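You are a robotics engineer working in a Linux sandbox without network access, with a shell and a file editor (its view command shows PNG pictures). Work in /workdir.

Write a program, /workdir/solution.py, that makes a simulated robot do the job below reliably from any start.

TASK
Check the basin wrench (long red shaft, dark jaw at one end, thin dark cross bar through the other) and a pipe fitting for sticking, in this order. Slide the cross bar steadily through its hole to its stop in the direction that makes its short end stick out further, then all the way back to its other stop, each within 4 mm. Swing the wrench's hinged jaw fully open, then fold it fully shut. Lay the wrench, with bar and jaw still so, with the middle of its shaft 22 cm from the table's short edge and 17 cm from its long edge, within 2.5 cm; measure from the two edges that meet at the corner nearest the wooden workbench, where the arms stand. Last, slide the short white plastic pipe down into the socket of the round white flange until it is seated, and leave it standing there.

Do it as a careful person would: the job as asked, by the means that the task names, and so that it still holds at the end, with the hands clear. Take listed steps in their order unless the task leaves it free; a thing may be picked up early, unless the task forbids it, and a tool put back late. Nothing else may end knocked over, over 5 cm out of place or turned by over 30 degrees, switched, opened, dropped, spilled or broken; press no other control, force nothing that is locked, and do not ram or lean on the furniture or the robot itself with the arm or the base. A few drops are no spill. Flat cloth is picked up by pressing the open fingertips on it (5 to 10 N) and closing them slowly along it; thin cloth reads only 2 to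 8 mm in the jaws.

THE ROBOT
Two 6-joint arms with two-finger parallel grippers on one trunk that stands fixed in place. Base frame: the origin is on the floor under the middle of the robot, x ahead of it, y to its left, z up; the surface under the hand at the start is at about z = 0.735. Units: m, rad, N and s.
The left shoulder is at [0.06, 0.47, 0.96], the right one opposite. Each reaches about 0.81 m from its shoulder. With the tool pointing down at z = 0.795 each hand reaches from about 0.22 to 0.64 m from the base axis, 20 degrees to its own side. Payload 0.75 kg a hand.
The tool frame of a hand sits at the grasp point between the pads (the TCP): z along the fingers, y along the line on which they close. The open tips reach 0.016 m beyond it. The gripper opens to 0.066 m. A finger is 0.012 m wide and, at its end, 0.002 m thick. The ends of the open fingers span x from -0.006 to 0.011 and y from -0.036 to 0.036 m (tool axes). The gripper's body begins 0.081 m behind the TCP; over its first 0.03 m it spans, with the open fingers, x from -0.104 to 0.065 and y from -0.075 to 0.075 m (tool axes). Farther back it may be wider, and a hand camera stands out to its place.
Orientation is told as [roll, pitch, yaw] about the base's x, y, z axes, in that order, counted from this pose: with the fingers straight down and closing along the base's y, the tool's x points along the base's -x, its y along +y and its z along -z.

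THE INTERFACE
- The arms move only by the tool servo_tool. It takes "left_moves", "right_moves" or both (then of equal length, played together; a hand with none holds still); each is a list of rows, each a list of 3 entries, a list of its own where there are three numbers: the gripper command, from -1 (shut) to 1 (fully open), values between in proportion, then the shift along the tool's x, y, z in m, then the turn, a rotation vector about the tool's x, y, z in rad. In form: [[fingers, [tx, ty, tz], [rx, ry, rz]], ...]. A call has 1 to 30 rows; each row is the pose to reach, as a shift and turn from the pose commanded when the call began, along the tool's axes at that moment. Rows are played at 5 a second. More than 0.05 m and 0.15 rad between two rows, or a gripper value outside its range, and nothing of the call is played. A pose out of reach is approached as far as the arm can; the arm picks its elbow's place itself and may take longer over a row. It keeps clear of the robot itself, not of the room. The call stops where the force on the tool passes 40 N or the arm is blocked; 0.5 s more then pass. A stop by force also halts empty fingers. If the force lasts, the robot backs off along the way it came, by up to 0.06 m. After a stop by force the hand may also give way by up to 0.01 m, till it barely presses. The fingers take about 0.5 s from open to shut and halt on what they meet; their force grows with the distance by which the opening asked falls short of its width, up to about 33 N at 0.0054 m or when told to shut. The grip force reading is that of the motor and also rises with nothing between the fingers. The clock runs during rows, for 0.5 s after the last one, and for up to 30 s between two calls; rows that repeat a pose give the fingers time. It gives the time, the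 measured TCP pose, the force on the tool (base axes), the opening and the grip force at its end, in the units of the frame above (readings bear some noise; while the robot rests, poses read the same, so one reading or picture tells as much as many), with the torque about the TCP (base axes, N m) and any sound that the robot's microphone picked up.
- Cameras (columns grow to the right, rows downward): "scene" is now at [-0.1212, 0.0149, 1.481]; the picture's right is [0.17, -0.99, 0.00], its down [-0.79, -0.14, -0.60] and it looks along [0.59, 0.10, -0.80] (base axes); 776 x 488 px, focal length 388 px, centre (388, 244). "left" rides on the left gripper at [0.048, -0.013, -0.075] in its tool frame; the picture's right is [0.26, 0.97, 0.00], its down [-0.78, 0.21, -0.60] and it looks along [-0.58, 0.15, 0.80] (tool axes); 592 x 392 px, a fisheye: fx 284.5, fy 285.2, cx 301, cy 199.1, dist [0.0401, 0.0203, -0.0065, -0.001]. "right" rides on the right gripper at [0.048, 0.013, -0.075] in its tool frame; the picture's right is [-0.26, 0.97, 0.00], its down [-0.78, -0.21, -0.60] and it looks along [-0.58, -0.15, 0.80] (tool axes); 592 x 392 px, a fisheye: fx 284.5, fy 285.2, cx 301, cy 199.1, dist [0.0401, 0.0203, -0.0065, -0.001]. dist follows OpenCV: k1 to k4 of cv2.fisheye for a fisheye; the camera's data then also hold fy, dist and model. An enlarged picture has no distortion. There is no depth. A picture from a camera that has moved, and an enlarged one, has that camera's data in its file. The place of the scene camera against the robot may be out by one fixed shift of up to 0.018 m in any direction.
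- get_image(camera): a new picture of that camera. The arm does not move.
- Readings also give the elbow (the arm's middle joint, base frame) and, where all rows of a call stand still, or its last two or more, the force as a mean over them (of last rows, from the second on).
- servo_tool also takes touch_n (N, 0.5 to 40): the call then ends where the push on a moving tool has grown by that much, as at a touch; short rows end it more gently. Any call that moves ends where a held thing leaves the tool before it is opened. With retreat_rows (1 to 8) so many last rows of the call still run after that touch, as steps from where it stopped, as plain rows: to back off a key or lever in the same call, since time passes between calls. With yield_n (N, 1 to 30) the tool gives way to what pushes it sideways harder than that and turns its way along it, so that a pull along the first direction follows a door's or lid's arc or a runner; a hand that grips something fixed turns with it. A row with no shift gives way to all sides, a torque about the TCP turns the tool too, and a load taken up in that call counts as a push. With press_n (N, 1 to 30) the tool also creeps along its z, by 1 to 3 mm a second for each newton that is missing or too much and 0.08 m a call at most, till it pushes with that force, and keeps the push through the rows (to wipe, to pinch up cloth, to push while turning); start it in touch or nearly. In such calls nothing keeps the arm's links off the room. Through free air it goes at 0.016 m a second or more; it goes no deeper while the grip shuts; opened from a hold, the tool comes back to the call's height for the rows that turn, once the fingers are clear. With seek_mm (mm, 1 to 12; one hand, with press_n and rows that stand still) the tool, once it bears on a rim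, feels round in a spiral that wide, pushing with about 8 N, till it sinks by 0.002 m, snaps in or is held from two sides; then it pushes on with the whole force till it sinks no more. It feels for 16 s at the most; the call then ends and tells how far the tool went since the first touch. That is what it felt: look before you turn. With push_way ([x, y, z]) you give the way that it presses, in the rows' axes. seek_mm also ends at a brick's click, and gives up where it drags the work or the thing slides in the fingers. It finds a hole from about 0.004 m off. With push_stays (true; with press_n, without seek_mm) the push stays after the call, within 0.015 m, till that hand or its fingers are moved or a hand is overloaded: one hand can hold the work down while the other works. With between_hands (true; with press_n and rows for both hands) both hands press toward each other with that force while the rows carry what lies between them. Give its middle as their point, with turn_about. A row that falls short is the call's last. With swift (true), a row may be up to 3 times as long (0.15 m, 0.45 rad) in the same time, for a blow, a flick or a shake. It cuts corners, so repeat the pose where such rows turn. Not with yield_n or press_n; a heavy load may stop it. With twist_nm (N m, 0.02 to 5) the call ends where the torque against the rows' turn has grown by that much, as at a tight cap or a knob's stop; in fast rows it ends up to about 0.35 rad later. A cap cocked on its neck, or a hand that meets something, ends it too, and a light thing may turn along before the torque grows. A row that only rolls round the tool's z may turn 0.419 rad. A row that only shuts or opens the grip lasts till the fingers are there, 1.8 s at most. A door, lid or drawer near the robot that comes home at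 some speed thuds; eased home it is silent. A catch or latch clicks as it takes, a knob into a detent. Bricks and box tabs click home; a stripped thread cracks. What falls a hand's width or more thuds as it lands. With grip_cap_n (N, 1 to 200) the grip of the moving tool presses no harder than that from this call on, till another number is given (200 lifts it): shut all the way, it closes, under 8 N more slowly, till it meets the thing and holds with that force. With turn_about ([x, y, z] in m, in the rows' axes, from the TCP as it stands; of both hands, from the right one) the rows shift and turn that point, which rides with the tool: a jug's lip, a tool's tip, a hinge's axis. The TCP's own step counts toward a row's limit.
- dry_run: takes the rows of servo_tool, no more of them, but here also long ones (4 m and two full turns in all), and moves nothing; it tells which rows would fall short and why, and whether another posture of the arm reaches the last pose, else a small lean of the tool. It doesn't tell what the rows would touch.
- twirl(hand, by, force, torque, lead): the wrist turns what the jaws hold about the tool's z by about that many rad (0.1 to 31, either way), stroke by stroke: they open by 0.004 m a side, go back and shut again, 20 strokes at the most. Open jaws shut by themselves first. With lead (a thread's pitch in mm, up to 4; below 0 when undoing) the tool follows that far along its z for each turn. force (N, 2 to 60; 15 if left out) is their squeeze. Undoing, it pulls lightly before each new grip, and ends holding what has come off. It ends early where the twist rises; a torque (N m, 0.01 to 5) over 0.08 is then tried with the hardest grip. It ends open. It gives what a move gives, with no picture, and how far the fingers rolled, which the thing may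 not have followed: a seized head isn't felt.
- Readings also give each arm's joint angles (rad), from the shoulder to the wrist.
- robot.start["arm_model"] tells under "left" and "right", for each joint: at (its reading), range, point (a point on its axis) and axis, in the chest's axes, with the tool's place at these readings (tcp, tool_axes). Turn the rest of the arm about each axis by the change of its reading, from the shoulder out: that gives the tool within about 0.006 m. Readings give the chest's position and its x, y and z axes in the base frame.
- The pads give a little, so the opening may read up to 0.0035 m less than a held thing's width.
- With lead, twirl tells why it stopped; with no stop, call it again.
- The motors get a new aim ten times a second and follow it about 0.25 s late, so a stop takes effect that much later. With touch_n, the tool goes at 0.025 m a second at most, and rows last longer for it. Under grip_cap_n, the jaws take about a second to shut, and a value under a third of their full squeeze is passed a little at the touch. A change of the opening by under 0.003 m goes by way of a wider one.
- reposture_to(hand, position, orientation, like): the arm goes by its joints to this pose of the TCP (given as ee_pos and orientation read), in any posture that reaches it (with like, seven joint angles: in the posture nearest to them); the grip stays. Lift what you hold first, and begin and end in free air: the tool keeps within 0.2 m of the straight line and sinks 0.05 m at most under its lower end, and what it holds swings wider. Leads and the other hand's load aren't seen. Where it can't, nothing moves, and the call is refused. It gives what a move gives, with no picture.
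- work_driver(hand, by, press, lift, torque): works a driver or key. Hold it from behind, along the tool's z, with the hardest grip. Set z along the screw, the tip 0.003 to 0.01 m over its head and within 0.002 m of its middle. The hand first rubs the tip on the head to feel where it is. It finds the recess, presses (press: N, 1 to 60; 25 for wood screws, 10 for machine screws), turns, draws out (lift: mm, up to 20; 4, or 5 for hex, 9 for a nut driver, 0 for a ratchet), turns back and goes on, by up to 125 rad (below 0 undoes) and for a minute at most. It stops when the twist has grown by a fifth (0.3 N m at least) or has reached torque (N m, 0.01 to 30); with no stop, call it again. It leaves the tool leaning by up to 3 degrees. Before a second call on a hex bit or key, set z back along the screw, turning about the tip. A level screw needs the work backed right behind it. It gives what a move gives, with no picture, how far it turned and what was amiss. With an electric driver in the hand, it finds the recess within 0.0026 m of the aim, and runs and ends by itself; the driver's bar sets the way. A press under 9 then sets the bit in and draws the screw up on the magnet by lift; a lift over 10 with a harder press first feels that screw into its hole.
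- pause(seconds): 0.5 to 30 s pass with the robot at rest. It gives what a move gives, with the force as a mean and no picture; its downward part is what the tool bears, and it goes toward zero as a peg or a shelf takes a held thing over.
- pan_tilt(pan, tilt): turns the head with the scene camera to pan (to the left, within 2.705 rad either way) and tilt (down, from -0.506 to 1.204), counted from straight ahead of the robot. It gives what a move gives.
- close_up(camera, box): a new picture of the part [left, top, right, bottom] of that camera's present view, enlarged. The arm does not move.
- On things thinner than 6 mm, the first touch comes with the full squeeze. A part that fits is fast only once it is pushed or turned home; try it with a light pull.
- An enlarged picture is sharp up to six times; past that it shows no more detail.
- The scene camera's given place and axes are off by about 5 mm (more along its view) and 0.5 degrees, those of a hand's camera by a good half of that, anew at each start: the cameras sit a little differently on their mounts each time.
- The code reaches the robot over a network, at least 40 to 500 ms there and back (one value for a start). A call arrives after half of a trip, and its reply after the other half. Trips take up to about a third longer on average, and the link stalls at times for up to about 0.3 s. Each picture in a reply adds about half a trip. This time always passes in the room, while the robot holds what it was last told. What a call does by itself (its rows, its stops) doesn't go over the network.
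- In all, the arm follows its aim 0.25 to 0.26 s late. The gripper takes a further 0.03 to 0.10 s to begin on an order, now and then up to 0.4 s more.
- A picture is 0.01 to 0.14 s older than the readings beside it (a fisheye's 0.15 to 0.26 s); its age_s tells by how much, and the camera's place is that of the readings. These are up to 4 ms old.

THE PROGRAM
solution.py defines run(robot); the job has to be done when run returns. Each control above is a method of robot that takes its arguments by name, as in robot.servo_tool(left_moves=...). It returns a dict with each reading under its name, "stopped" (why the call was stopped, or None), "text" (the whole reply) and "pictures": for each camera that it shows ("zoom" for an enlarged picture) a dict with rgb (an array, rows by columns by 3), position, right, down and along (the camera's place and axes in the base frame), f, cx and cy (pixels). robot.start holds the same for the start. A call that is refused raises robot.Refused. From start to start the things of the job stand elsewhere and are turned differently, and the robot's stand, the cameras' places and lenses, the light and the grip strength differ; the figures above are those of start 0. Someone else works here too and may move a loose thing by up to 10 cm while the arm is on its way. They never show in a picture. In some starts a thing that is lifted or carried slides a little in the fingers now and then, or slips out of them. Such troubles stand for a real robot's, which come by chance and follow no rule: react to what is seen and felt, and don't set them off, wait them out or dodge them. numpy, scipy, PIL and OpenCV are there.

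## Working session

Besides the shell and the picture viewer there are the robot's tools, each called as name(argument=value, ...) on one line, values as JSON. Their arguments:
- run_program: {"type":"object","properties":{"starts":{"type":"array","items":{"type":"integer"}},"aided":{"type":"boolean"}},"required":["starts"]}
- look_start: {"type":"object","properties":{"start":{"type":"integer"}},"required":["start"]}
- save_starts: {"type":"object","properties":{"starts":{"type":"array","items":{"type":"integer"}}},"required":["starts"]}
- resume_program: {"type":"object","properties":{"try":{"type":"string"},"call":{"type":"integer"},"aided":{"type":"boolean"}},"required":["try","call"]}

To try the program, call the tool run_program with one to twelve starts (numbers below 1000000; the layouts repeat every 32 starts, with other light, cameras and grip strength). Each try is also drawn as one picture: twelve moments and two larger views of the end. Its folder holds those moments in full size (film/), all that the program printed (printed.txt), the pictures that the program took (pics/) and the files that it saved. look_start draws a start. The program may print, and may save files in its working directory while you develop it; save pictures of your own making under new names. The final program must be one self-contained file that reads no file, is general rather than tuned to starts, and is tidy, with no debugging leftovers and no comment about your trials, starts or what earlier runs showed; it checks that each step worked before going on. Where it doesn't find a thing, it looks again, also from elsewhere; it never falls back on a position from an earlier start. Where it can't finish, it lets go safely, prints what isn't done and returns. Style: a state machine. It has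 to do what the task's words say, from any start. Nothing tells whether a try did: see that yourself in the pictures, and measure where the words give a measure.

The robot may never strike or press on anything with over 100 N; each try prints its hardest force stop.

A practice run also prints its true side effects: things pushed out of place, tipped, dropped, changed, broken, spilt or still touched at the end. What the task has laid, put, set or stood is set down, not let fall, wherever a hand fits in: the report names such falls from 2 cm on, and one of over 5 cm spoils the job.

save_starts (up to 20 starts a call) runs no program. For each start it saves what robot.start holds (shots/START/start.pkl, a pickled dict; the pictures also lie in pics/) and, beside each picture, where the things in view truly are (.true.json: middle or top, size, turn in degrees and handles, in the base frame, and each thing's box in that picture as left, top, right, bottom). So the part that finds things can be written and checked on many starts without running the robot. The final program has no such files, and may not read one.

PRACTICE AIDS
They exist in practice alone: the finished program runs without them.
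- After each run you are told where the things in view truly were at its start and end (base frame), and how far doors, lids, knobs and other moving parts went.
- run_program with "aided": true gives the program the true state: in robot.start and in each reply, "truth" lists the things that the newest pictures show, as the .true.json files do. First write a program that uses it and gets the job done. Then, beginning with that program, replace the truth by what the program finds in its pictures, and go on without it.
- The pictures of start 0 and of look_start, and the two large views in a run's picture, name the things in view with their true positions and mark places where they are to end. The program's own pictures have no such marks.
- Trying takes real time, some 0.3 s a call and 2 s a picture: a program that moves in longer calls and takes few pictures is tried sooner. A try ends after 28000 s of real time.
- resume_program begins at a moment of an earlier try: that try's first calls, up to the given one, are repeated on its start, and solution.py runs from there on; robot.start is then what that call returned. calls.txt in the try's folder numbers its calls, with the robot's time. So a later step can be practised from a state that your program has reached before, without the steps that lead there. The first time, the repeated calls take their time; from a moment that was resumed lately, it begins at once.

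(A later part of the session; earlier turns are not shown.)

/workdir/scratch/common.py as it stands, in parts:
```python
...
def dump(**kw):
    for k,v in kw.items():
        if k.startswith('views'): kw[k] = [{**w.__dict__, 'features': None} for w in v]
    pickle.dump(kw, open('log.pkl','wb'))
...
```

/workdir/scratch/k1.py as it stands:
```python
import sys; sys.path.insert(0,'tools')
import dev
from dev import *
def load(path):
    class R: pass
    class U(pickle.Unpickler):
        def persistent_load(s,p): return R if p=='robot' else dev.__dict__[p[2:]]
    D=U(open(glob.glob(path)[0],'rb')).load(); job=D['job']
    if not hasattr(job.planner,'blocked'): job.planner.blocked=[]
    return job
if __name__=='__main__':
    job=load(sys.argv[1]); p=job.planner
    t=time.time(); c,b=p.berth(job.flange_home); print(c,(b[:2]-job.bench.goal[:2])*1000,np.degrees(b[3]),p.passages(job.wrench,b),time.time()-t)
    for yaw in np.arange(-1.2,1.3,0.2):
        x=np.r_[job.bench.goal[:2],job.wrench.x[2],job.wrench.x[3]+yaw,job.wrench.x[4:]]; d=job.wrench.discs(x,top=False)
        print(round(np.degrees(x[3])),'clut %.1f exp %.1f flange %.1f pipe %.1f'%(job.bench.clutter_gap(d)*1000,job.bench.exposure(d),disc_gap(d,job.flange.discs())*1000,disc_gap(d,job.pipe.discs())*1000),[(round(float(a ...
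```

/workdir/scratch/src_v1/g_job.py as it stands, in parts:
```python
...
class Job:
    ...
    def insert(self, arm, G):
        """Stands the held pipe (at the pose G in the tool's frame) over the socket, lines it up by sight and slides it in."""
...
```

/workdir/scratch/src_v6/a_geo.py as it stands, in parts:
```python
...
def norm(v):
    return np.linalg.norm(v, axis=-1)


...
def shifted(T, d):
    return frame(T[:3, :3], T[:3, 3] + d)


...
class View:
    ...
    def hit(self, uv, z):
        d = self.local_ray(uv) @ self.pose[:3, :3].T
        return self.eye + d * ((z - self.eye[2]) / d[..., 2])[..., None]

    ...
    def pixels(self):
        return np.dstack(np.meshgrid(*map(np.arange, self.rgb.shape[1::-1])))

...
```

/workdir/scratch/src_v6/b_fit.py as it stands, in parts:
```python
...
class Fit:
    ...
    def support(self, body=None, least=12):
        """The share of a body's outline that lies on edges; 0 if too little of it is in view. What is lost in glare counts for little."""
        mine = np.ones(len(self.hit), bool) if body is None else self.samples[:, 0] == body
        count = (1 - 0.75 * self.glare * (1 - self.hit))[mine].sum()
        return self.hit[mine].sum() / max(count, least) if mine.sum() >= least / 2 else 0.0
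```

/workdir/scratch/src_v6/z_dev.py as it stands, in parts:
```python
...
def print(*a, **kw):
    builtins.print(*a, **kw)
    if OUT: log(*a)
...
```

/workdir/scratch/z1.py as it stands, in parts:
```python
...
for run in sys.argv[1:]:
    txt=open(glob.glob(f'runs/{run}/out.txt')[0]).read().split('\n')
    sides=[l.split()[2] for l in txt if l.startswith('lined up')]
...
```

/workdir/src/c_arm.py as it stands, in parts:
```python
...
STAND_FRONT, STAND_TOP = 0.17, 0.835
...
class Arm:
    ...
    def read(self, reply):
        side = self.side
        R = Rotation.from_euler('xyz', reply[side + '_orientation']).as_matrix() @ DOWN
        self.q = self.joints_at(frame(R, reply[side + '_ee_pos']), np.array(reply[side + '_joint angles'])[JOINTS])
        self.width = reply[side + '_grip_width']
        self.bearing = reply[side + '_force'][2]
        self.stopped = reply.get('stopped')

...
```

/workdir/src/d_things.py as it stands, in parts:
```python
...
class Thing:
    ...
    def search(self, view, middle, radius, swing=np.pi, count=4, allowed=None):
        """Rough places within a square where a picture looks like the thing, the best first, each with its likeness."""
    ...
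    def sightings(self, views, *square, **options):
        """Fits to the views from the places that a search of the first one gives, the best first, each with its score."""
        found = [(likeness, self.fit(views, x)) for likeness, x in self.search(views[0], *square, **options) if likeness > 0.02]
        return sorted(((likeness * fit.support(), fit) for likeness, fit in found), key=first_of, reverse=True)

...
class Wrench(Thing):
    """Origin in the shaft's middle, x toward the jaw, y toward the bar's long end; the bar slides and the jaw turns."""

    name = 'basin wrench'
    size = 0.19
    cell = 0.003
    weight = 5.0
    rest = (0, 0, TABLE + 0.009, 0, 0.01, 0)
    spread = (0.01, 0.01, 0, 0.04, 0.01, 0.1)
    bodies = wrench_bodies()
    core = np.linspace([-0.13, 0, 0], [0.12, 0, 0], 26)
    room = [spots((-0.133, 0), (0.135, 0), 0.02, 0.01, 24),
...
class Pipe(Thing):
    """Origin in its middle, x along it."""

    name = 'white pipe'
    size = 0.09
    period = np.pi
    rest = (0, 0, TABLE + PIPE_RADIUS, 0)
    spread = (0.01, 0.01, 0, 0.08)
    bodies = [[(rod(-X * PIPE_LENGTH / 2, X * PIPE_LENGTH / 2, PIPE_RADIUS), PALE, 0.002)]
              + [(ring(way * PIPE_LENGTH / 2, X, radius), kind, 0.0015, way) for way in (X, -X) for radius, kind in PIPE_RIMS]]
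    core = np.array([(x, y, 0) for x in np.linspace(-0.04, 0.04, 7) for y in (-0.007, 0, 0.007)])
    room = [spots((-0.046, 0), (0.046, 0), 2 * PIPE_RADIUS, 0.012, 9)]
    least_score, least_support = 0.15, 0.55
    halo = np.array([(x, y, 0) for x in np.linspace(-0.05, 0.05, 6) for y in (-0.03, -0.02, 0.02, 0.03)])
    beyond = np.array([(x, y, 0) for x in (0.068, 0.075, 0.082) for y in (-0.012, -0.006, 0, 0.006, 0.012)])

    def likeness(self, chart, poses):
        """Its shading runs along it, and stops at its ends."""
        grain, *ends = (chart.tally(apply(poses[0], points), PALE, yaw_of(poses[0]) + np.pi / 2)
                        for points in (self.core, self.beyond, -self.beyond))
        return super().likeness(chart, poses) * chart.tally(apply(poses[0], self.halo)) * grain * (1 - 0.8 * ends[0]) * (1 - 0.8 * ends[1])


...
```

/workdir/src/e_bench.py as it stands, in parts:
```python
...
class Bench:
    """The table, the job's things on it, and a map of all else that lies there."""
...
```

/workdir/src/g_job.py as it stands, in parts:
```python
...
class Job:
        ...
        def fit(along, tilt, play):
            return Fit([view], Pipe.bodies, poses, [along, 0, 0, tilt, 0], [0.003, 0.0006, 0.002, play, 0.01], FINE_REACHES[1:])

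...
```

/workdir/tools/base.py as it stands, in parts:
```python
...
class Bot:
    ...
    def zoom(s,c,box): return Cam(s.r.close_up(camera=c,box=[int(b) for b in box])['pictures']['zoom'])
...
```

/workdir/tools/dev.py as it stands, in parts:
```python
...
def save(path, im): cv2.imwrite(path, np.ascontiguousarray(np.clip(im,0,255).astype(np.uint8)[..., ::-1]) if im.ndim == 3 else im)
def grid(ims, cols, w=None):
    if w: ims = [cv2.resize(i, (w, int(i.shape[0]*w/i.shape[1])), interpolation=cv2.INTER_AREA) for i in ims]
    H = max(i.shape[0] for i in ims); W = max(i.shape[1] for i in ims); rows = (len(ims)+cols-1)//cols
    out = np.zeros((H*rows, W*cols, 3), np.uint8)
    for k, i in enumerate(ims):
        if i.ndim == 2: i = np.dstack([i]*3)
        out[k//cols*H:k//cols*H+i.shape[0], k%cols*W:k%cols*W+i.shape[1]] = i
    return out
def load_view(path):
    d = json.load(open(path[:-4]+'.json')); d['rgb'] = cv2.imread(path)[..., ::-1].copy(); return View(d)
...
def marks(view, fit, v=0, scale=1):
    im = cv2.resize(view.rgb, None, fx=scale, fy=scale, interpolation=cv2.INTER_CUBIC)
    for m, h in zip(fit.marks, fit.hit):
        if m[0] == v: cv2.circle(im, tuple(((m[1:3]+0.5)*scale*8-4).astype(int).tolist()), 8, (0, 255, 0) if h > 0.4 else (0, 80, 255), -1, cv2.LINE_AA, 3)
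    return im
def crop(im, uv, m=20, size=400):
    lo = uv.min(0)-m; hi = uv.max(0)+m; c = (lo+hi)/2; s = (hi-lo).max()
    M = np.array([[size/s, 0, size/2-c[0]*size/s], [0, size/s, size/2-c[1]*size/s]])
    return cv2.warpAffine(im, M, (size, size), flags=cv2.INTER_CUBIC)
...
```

View /workdir/runs/046_start124/film.png

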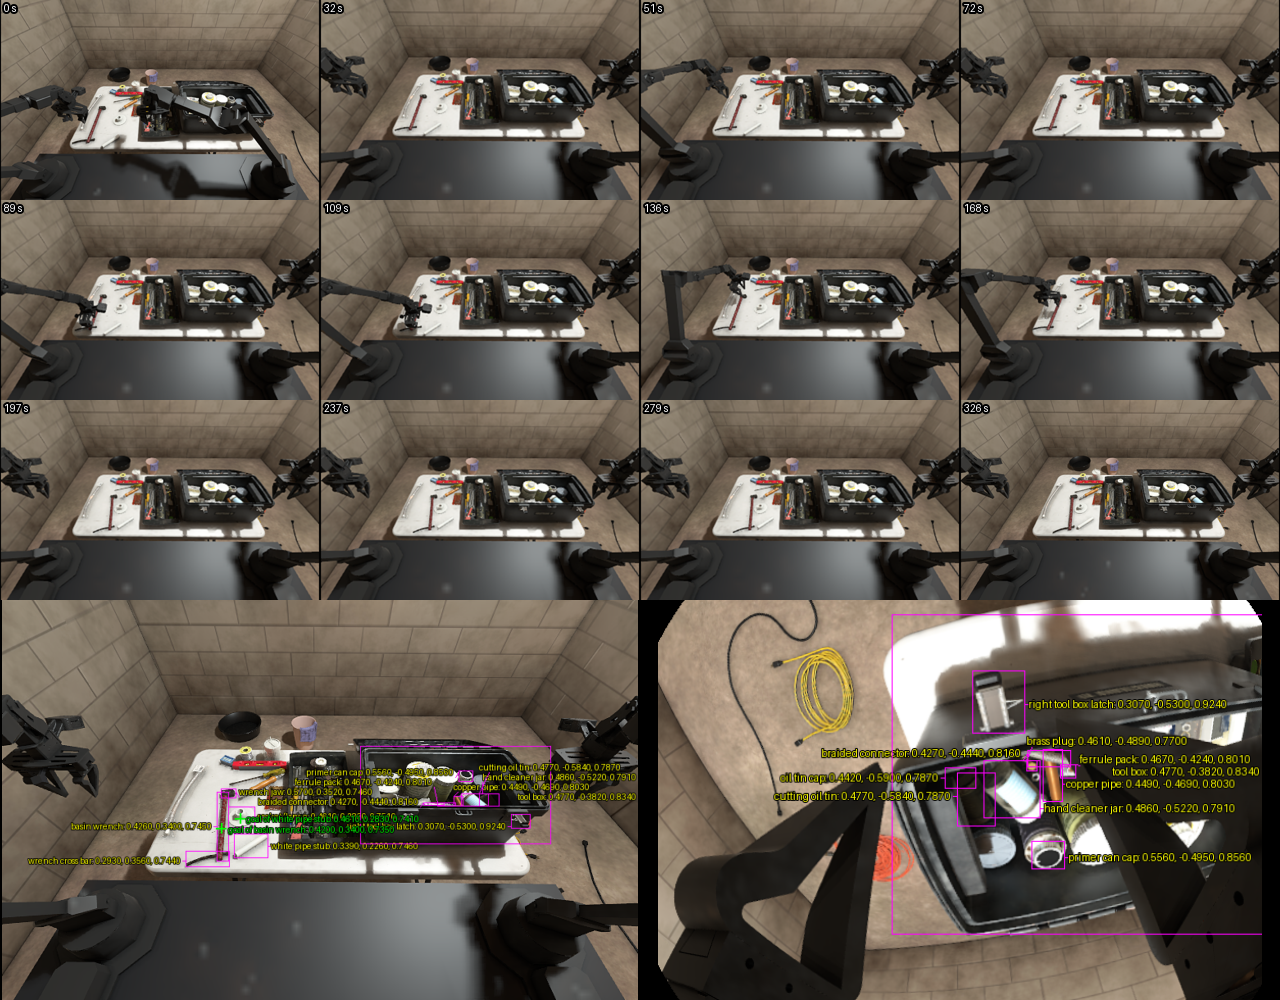

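```bash
cd /workdir; ls runs/046_start124/pics | head -60; grep -n "close_up" runs/046_start124/trace.txt | head -30 | cut -c1-120; sed -n 1,80p tools/dev.py
```

```text
000_left.json
000_left.png
000_right.json
000_right.png
000_scene.json
000_scene.png
005_zoom.json
005_zoom.png
006_zoom.json
006_zoom.png
007_zoom.json
007_zoom.png
008_zoom.json
008_zoom.png
009_zoom.json
009_zoom.png
011_zoom.json
011_zoom.png
013_zoom.json
013_zoom.png
015_zoom.json
015_zoom.png
018_zoom.json
018_zoom.png
020_zoom.json
020_zoom.png
022_zoom.json
022_zoom.png
026_zoom.json
026_zoom.png
028_zoom.json
028_zoom.png
031_zoom.json
031_zoom.png
034_zoom.json
034_zoom.png
036_zoom.json
036_zoom.png
037_zoom.json
037_zoom.png
038_zoom.json
038_zoom.png
039_zoom.json
039_zoom.png
040_zoom.json
040_zoom.png
041_zoom.json
041_zoom.png
043_zoom.json
043_zoom.png
047_zoom.json
047_zoom.png
062_zoom.json
062_zoom.png
064_zoom.json
064_zoom.png
078_zoom.json
078_zoom.png
081_zoom.json
081_zoom.png
4:4 close_up {'camera': 'scene', 'box': [0, 0, 776, 488]} t=None 1.00 times; it has an f, cx and cy of its own
5:5 close_up {'camera': 'scene', 'box': [260, 214, 517, 363]} t=None 3.02 times; it has an f, cx and cy of its own
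6:6 close_up {'camera': 'scene', 'box': [388, 214, 645, 363]} t=None 3.02 times; it has an f, cx and cy of its own
7:7 close_up {'camera': 'scene', 'box': [132, 214, 388, 362]} t=None 3.03 times; it has an f, cx and cy of its own
8:8 close_up {'camera': 'scene', 'box': [127, 224, 315, 340]} t=None 4.13 times; it has an f, cx and cy of its own
9:9 close_up {'camera': 'scene', 'box': [127, 224, 315, 340]} t=None 4.13 times; it has an f, cx and cy of its own
10:10 close_up {'camera': 'scene', 'box': [267, 249, 316, 282]} t=None 14.79 times; it has an f, cx and cy of its own
12:12 close_up {'camera': 'left', 'box': [60, 0, 540, 330]} t=None 0.80 times; it has an f, cx and cy of its own
14:14 close_up {'camera': 'left', 'box': [60, 0, 540, 330]} t=None 0.80 times; it has an f, cx and cy of its own
16:16 close_up {'camera': 'left', 'box': [60, 0, 540, 330]} t=None 0.80 times; it has an f, cx and cy of its own
18:18 close_up {'camera': 'left', 'box': [60, 0, 540, 330]} t=None 0.80 times; it has an f, cx and cy of its own
20:20 close_up {'camera': 'left', 'box': [60, 0, 540, 330]} t=None 0.80 times; it has an f, cx and cy of its own
22:22 close_up {'camera': 'left', 'box': [60, 0, 540, 330]} t=None 0.80 times; it has an f, cx and cy of its own
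24:24 close_up {'camera': 'left', 'box': [60, 0, 540, 330]} t=None 0.80 times; it has an f, cx and cy of its own
26:26 close_up {'camera': 'scene', 'box': [127, 224, 315, 340]} t=None 4.13 times; it has an f, cx and cy of its own
27:27 close_up {'camera': 'scene', 'box': [267, 249, 316, 282]} t=None 14.79 times; it has an f, cx and cy of its own
28:28 close_up {'camera': 'scene', 'box': [260, 215, 517, 363]} t=None 3.02 times; it has an f, cx and cy of its own
29:29 close_up {'camera': 'scene', 'box': [388, 215, 645, 363]} t=None 3.02 times; it has an f, cx and cy of its own
30:30 close_up {'camera': 'scene', 'box': [132, 215, 388, 363]} t=None 3.03 times; it has an f, cx and cy of its own
31:31 close_up {'camera': 'scene', 'box': [127, 224, 315, 340]} t=None 4.13 times; it has an f, cx and cy of its own
32:32 close_up {'camera': 'scene', 'box': [267, 249, 316, 282]} t=None 14.79 times; it has an f, cx and cy of its own
33:33 close_up {'camera': 'scene', 'box': [256, 202, 329, 245]} t=None 10.63 times; it has an f, cx and cy of its own
35:35 close_up {'camera': 'left', 'box': [60, 0, 540, 330]} t=None 0.80 times; it has an f, cx and cy of its own
47:47 close_up {'camera': 'left', 'box': [60, 0, 540, 330]} t=None 0.80 times; it has an f, cx and cy of its own
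49:49 close_up {'camera': 'left', 'box': [60, 0, 540, 330]} t=None 0.80 times; it has an f, cx and cy of its own
61:61 close_up {'camera': 'left', 'box': [60, 0, 540, 330]} t=None 0.80 times; it has an f, cx and cy of its own
63:63 close_up {'camera': 'left', 'box': [60, 0, 540, 330]} t=None 0.80 times; it has an f, cx and cy of its own
71:71 close_up {'camera': 'left', 'box': [60, 0, 540, 330]} t=None 0.80 times; it has an f, cx and cy of its own
77:77 close_up {'camera': 'left', 'box': [60, 0, 540, 330]} t=None 0.80 times; it has an f, cx and cy of its own
79:79 close_up {'camera': 'left', 'box': [60, 0, 540, 330]} t=None 0.80 times; it has an f, cx and cy of its own
import sys, glob, json, os
for _f in sorted(glob.glob('/workdir/src/[a-z]_*.py')): exec(compile(''.join('\n' if l.endswith('# final\n') else l for l in open(_f)), _f, 'exec'))
def save(path, im): cv2.imwrite(path, np.ascontiguousarray(np.clip(im,0,255).astype(np.uint8)[..., ::-1]) if im.ndim == 3 else im)
def grid(ims, cols, w=None):
    if w: ims = [cv2.resize(i, (w, int(i.shape[0]*w/i.shape[1])), interpolation=cv2.INTER_AREA) for i in ims]
    H = max(i.shape[0] for i in ims); W = max(i.shape[1] for i in ims); rows = (len(ims)+cols-1)//cols
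    out = np.zeros((H*rows, W*cols, 3), np.uint8)
    for k, i in enumerate(ims):
        if i.ndim == 2: i = np.dstack([i]*3)
        out[k//cols*H:k//cols*H+i.shape[0], k%cols*W:k%cols*W+i.shape[1]] = i
    return out
def load_view(path):
    d = json.load(open(path[:-4]+'.json')); d['rgb'] = cv2.imread(path)[..., ::-1].copy(); return View(d)
def ortho(view, T, xr, yr, res):
    xs = np.arange(xr[0], xr[1], res); ys = np.arange(yr[1], yr[0], -res); A, B = np.meshgrid(xs, ys)
    uv = view.project(apply(T, np.dstack([A, B, 0*A]))).astype(np.float32)
    return cv2.remap(view.rgb, uv[..., 0], uv[..., 1], cv2.INTER_CUBIC)
def marks(view, fit, v=0, scale=1):
    im = cv2.resize(view.rgb, None, fx=scale, fy=scale, interpolation=cv2.INTER_CUBIC)
    for m, h in zip(fit.marks, fit.hit):
        if m[0] == v: cv2.circle(im, tuple(((m[1:3]+0.5)*scale*8-4).astype(int).tolist()), 8, (0, 255, 0) if h > 0.4 else (0, 80, 255), -1, cv2.LINE_AA, 3)
    return im
def crop(im, uv, m=20, size=400):
    lo = uv.min(0)-m; hi = uv.max(0)+m; c = (lo+hi)/2; s = (hi-lo).max()
    M = np.array([[size/s, 0, size/2-c[0]*size/s], [0, size/s, size/2-c[1]*size/s]])
    return cv2.warpAffine(im, M, (size, size), flags=cv2.INTER_CUBIC)
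def views_of(run, key='views'):
    D = pickle.load(open(f'/workdir/runs/{run}/log.pkl','rb')); out = []
    for d in D[key]:
        v = View.__new__(View); v.__dict__.update(d); v.white = whiteness(v.rgb); out.append(v)
    return out, D

_PICS = {}
def records(run, kind=None, name=None):
    """Kept records of a run, with their views loaded."""
    run = sorted(glob.glob(f'/workdir/runs/{run}*'))[0]
    out = []
    if run not in _PICS:
        _PICS[run] = [(p, json.load(open(p[:-4] + '.json'))) for p in sorted(glob.glob(run + '/pics/*zoom.png'))]
    for r in pickle.load(open(run + '/log.pkl', 'rb')):
        if (kind and r['kind'] != kind) or (name and r.get('name') != name): continue
        views = []
        for m in r['views']:
            v = View.__new__(View); v.__dict__.update(m); v.features = None; v.rgb = None
            for p, j in _PICS[run]:
                if abs(j['f'] - m['f']) < 0.2 and norm(np.array(j['position']) - m['told'][:3, 3]) < 0.0003 and norm(np.array(j['along']) - m['told'][:3, 2]) < 0.002:
                    rgb = cv2.imread(p)[..., ::-1].copy()
                    if int(rgb.astype(np.int64).sum()) == m['sum']: v.rgb, v.path = rgb, p; break
            if v.rgb is None: continue
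            if m['blind'] is not None: v.blind = np.unpackbits(m['blind'])[:v.rgb[..., 0].size].reshape(v.rgb.shape[:2]) > 0
            views.append(v)
        out.append({**r, 'views': views, 'run': os.path.basename(run)})
    return out
```

```bash
cd /workdir; python3 - <<'E'
import sys; sys.path.insert(0,'tools')
from dev import *
ims=[cv2.imread('runs/046_start124/pics/%s_zoom.png'%k)[...,::-1] for k in ('036','038','041')]
save('scratch/o.png',grid(ims,2))
E
```

```text
(no output)
```

View /workdir/scratch/o.png

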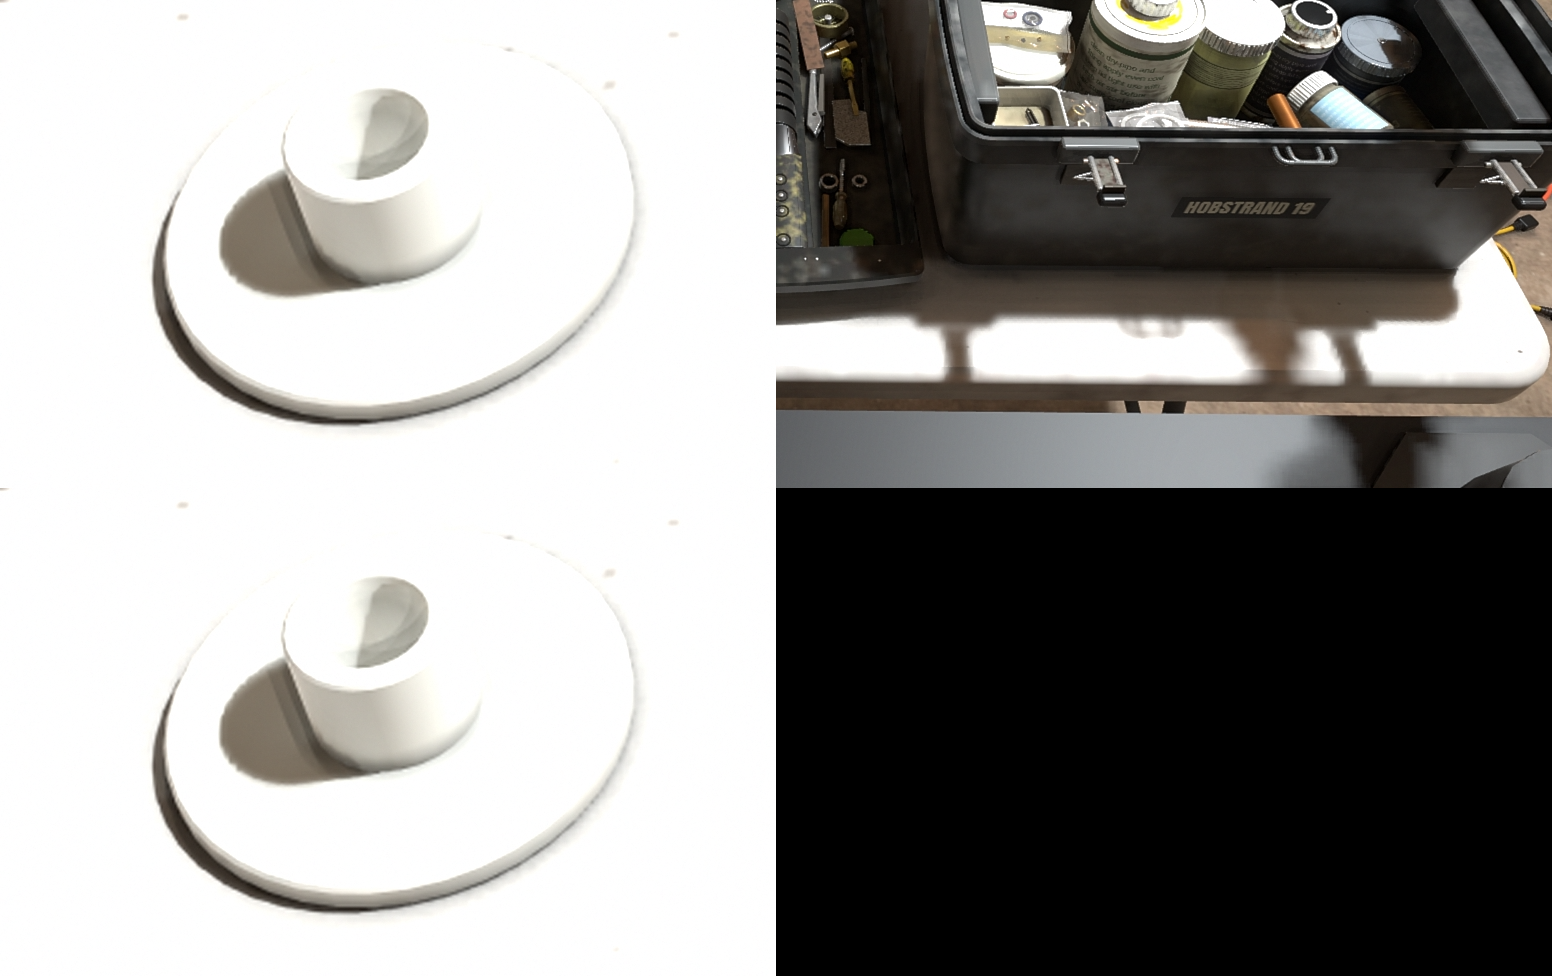

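```bash
cd /workdir; python3 - <<'E'
import sys; sys.path.insert(0,'tools')
from dev import *
ims=[cv2.imread('runs/046_start124/pics/%s_zoom.png'%k)[...,::-1] for k in ('039','043')]
save('scratch/o.png',grid(ims,2))
E
```

```text
(no output)
```

View /workdir/scratch/o.png

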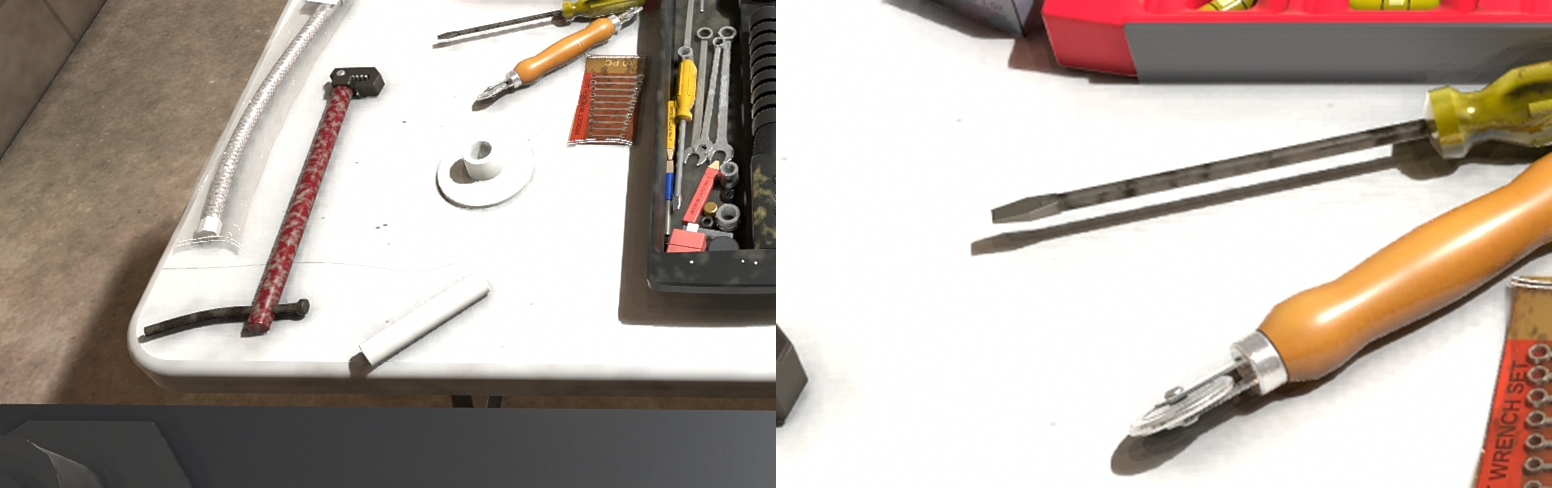

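```bash
cd /workdir; ls -t scratch/*.py | head -70 | tr '\n' ' '; ls runs | awk -F_ '{print $1}' | uniq -c | tr '\n' ' '; grep -l "Pipe()" scratch/*.py; cat scratch/t2.py | head -40; df -h /workdir | tail -1
```

```text
scratch/g1.py scratch/w5.py scratch/w4.py scratch/w3.py scratch/w1.py scratch/w2.py scratch/t2.py scratch/t3.py scratch/t1.py scratch/noop.py scratch/idle.py scratch/ed5.py scratch/i7.py scratch/i6.py scratch/e1.py scratch/ed4.py scratch/i5.py scratch/ed3.py scratch/i4.py scratch/ed2.py scratch/i3.py scratch/i2.py scratch/i1.py scratch/p7.py scratch/ed1.py scratch/p6.py scratch/hs.py scratch/p5.py scratch/p4.py scratch/m10.py scratch/m9.py scratch/k2.py scratch/c4.py scratch/c3.py scratch/c2.py scratch/c1.py scratch/z1.py scratch/k1.py scratch/s1.py scratch/b3.py scratch/b4.py scratch/b2.py scratch/b1.py scratch/m8.py scratch/v3.py scratch/v2.py scratch/m7.py scratch/e5.py scratch/m6.py scratch/m1.py scratch/m5.py scratch/v1.py scratch/m4.py scratch/e4.py scratch/m3.py scratch/e3.py scratch/e2.py scratch/m2.py scratch/v11.py scratch/v10.py scratch/s3.py scratch/v9.py scratch/s4.py scratch/r1.py scratch/v8.py scratch/v7.py scratch/v6.py scratch/s2.py scratch/v5.py scratch/v4.py       1 002       1 004       1 005       1 006       1 007       3 008       2 009       2 010       2 011       1 012       2 013       2 014       2 015       1 016       1 017       6 018       3 019       1 020       1 021       3 022       1 023       1 024       1 025       1 026       1 027       3 028       1 029       3 030       4 031       8 032       1 033       1 034       6 035       1 036       1 037       1 038       1 039       1 040       1 041       1 042       1 043       8 044      12 045       9 046 scratch/p4.py
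scratch/p6.py
scratch/s2.py
scratch/v11.py
scratch/v5.py
scratch/v6.py
import sys; sys.path.insert(0,'/workdir/tools'); sys.path.insert(0,'scratch')
import dev
from dev import *
from k1 import load
def setup(run):
    ck=sorted(glob.glob(f'/workdir/runs/{run}/ck_*slide_bar_out.pkl'))[0]
    job=load(ck); b=job.bench
    pics=[(p,json.load(open(p[:-4]+'.json'))) for p in sorted(glob.glob(f'/workdir/runs/{run}/pics/*zoom.png'))]
    scene=[(p,j) for p,j in pics if j['position'][2]>1.35]
    k=next(i for i in range(4,len(scene)-2) if all(scene[i+d][1]['f']<1100*scene[0][1]['f']/295 and scene[i+d][1]['f']>scene[0][1]['f']*2 for d in range(3)) and i>6)
    tiles=[]
    for p,j in scene[k:k+3]:
        v=load_view(p); v.pose=shifted(v.told,Z*b.lift); v.blind=v.hit(v.pixels(),STAND_TOP)[...,0]<STAND_FRONT+0.005; tiles.append(v)
    return job,tiles
def tray_of(b):
    a=wrap(2*(b.table.x[3]-np.radians(-45)))/2
    return flat_frame(*b.goal[:2],0,a)@flat_frame(0.322,-0.150,0,np.radians(48))
RUNS=['030_start1','030_start18','030_start22','031_start2','031_start28','031_start5','031_start7','032_start10','032_start13','032_start16','032_start24','032_start31','032_start37','032_start4','032_start8','035_start11','035_start12','035_start15','035_start17','028_start3']
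if __name__=='__main__':
    ims=[]
    for run in sys.argv[1:]:
        job,tiles=setup(run); b=job.bench
        b.map_clutter(tiles)
        rgb=np.zeros((661,661,3),np.uint8)
        for v in tiles[::-1]:
            r,s=v.from_above(MAP_MIDDLE,MAP_CELLS,MAP_CELL,TABLE); rgb[s]=r[s]
        im=cv2.resize(rgb,None,fx=2,fy=2,interpolation=cv2.INTER_CUBIC)
        for (dist,top),col in zip(b.clutter,((255,255,0),(255,0,255))):
            m=cv2.resize((dist<0).astype(np.uint8),None,fx=2,fy=2,interpolation=cv2.INTER_NEAREST)
            cv2.drawContours(im,cv2.findContours(m,cv2.RETR_LIST,cv2.CHAIN_APPROX_NONE)[0],-1,col,1)
        def px(p): return (((p[:2]-MAP_MIDDLE)/MAP_CELL+MAP_CELLS+0.5)*2).round().astype(int).tolist()
        tray=tray_of(b)
        cv2.polylines(im,[np.array([px(apply(tray,[a*0.23,c*0.116,0])) for a,c in TABLE_CORNERS])],True,(0,255,255),1)
        c=px((b.goal[:2]+tray[:2,3])/2); h=250
        ims.append(cv2.copyMakeBorder(im,300,300,300,300,0)[c[1]+300-h:c[1]+300+h,c[0]+300-h:c[0]+300+h][::-1])
    save('scratch/o.png',grid(ims,3))
/dev/vda        252G   12G   70G  14% /
```

```bash
cd /workdir; cat > scratch/q0.py <<'E'
import sys,re; sys.path.insert(0,'/workdir/tools'); sys.path.insert(0,'/workdir/scratch')
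import dev
from dev import *
dev.log=lambda *a,**k: None
dev.keep=lambda *a,**k: None
def cases(pattern='0[34]*'):
    for d in sorted(glob.glob('/workdir/runs/'+pattern)):
        if not os.path.exists(d+'/out.txt'): continue
        txt=open(d+'/out.txt').read()
        m=re.search(r'^== set_up W (\S+) y(\S+) .*P (\S+) y(\S+) .*F (\S+) y',txt,re.M); t=re.search(r'^table \[(.*?)\] \S+ lift (\S+) goal',txt,re.M)
        if not m or not t: continue
        yield os.path.basename(d),m,t
def scene_case(run,m,t):
    b=Bench(None); b.table.x=np.array(t.group(1).split(),float); b.lift=float(t.group(2))
    pics=[(p,json.load(open(p[:-4]+'.json'))) for p in sorted(glob.glob(f'/workdir/runs/{run}/pics/*zoom.png'))[:4]]
    tiles=[]
    for p,j in pics[1:4]:
        v=load_view(p); v.pose=shifted(v.told,Z*b.lift); v.blind=v.hit(v.pixels(),STAND_TOP)[...,0]<STAND_FRONT+0.005; v.path=p; tiles.append(v)
    b.middles=[np.array([0.43,y,0]) for y in (0,-0.3,0.3)]
    true={'white pipe':np.r_[np.array(m.group(3).split(','),float)/1000,np.radians(float(m.group(4)))],'flange':np.r_[np.array(m.group(5).split(','),float)/1000,0],'basin wrench':np.r_[np.array(m.group(1).split(','),float)/1000,np.radians(float(m.group(2)))]}
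    return b,tiles,true
def candidates(b,thing,tiles):
    return sorted([(s,f,v) for v,mid in zip(tiles,b.middles) for s,f in thing.sightings([v],mid,0.25,allowed=b.on_table)],key=first_of,reverse=True)
if __name__=='__main__':
    out={}
    for run,m,t in cases(sys.argv[2] if len(sys.argv)>2 else '0[34]*'):
        b,tiles,true=scene_case(run,m,t); th=getattr(b,sys.argv[1])
        C=candidates(b,th,tiles)
        good=[(s,f) for s,f,v in C if norm(f.x[:2]-true[th.name][:2])<0.035]
        bad=[(s,f) for s,f,v in C if norm(f.x[:2]-true[th.name][:2])>0.06 and f.support()>th.least_support]
        fm=lambda l: ' '.join('%.2f/%.2f'%(s,f.support()) for s,f in l[:2])
        print(run,'glare %.2f'%np.mean(tiles[0].rgb.min(2)>250),'true',fm(good),'| false',fm(bad),bad and bad[0][1].x[:2].round(2),'<<<<' if not good or (bad and bad[0][0]>0.7*good[0][0]) else '',flush=True)
        out[run]=[(s,f.x,f.support(),tiles.index(v)) for s,f,v in C]
    pickle.dump(out,open('/workdir/scratch/cands_%s.pkl'%sys.argv[1],'wb'))
E
time python3 scratch/q0.py pipe
```

```text
032_start10 glare 0.00 true 0.26/0.74 0.25/0.73 | false  [] 
032_start13 glare 0.01 true 0.55/0.89 0.55/0.85 | false 0.18/0.76 [0.4  0.35] 
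032_start16 glare 0.00 true 0.31/0.73 0.28/0.75 | false  [] 
032_start24 glare 0.23 true 0.27/0.58 0.25/0.76 | false 0.17/0.62 [0.26 0.11] 
032_start31 glare 0.02 true 0.42/0.80 0.34/0.70 | false 0.19/0.59 0.17/0.56 [0.25 0.08] 
032_start37 glare 0.00 true 0.40/0.94 0.27/0.77 | false  [] 
032_start4 glare 0.00 true 0.66/0.92 0.53/0.93 | false  [] 
032_start8 glare 0.00 true 0.31/0.79 0.31/0.79 | false  [] 
035_start11 glare 0.00 true 0.40/0.85 0.34/0.82 | false 0.14/0.55 [0.31 0.17] 
035_start12 glare 0.00 true 0.42/0.76 0.34/0.80 | false  [] 
035_start13 glare 0.01 true 0.55/0.89 0.55/0.85 | false 0.18/0.75 [0.4  0.35] 
035_start15 glare 0.02 true 0.39/0.89 0.33/0.85 | false  [] 
035_start17 glare 0.03 true 0.38/0.87 0.30/0.86 | false 0.13/0.59 [ 0.68 -0.47] 
035_start4 glare 0.00 true 0.70/0.95 0.53/0.91 | false  [] 
044_start19 glare 0.00 true 0.64/0.98 0.53/0.97 | false 0.16/0.63 [0.25 0.11] 
044_start20 glare 0.01 true 0.44/0.83 0.36/0.66 | false  [] 
044_start21 glare 0.00 true 0.50/0.86 0.50/0.87 | false 0.15/0.61 [0.68 0.39] 
044_start23 glare 0.00 true 0.40/0.65 0.38/0.65 | false 0.14/0.62 [0.29 0.16] 
044_start26 glare 0.03 true 0.40/0.76 0.36/0.74 | false  [] 
044_start27 glare 0.00 true 0.42/0.77 0.36/0.74 | false  [] 
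044_start29 glare 0.00 true 0.41/0.86 0.39/0.80 | false  [] 
044_start30 glare 0.00 true 0.46/0.86 0.46/0.84 | false  [] 
045_start64 glare 0.00 true 0.38/0.71 0.36/0.72 | false  [] 
045_start65 glare 0.00 true 0.52/0.88 0.43/0.78 | false  [] 
045_start69 glare 0.00 true 0.34/0.88 | false  [] 
045_start70 glare 0.00 true 0.55/0.91 0.46/0.88 | false  [] 
045_start72 glare 0.00 true 0.29/0.75 0.28/0.73 | false 0.15/0.55 [0.29 0.19] 
045_start73 glare 0.00 true 0.35/0.74 0.34/0.77 | false  [] 
045_start74 glare 0.00 true 0.25/0.74 0.24/0.75 | false 0.17/0.75 0.15/0.63 [0.42 0.32] 
045_start76 glare 0.03 true 0.44/0.80 0.33/0.80 | false  [] 
045_start77 glare 0.00 true 0.56/0.87 0.51/0.83 | false  [] 
045_start78 glare 0.00 true 0.39/0.75 0.34/0.70 | false 0.15/0.56 0.14/0.59 [0.29 0.19] 
045_start89 glare 0.00 true 0.64/0.98 0.56/0.97 | false 0.18/0.69 0.16/0.64 [0.23 0.1 ] 
045_start92 glare 0.02 true 0.47/0.92 0.37/0.80 | false 0.33/0.62 0.13/0.73 [0.65 0.31] 
046_start101 glare 0.00 true 0.41/0.94 0.26/0.75 | false  [] 
046_start124 glare 0.24 true 0.14/0.32 0.10/0.24 | false 0.41/0.68 0.40/0.73 [0.65 0.31] <<<<
046_start133 glare 0.00 true 0.40/0.94 0.27/0.76 | false  [] 
046_start156 glare 0.00 true 0.46/0.93 0.13/0.24 | false 0.28/0.58 0.14/0.70 [0.64 0.32] 
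046_start79 glare 0.00 true 0.36/0.96 0.28/0.84 | false  [] 
046_start80 glare 0.31 true 0.39/0.66 0.32/0.55 | false 0.20/0.75 [0.43 0.31] 
046_start88 glare 0.00 true 0.45/0.78 0.44/0.73 | false  [] 
046_start92 glare 0.02 true 0.50/0.92 0.33/0.72 | false 0.12/0.62 0.10/0.58 [ 0.66 -0.22] 
046_start95 glare 0.00 true 0.37/0.71 0.31/0.74 | false 0.21/0.58 [0.24 0.07] 
real	3m23.084s
user	3m17.071s
sys	0m6.767s
```

```bash
cd /workdir; cat > scratch/q1.py <<'E'
from q0 import *
C=pickle.load(open('scratch/cands_pipe.pkl','rb'))
ims=[]
for run,m,t in cases():
    if run not in sys.argv[1:]: continue
    b,tiles,true=scene_case(run,m,t); th=b.pipe
    good=[c for c in C[run] if norm(c[1][:2]-true[th.name][:2])<0.035][:2]
    bad=[c for c in C[run] if norm(c[1][:2]-true[th.name][:2])>0.06][:1]
    for s,x,sup,k in good+bad:
        f=th.fit([tiles[k]],x)
        im=crop(marks(tiles[k],f,scale=2),f.marks[:,1:3]*2,50,400); cv2.putText(im,'%s %.2f %.2f'%(run[4:],s,f.support()),(5,20),0,0.6,(255,0,255),2); ims.append(im)
save('scratch/o.png',grid(ims,3))
E
python3 scratch/q1.py 046_start124 046_start80 032_start24
```

```text
(no output)
```

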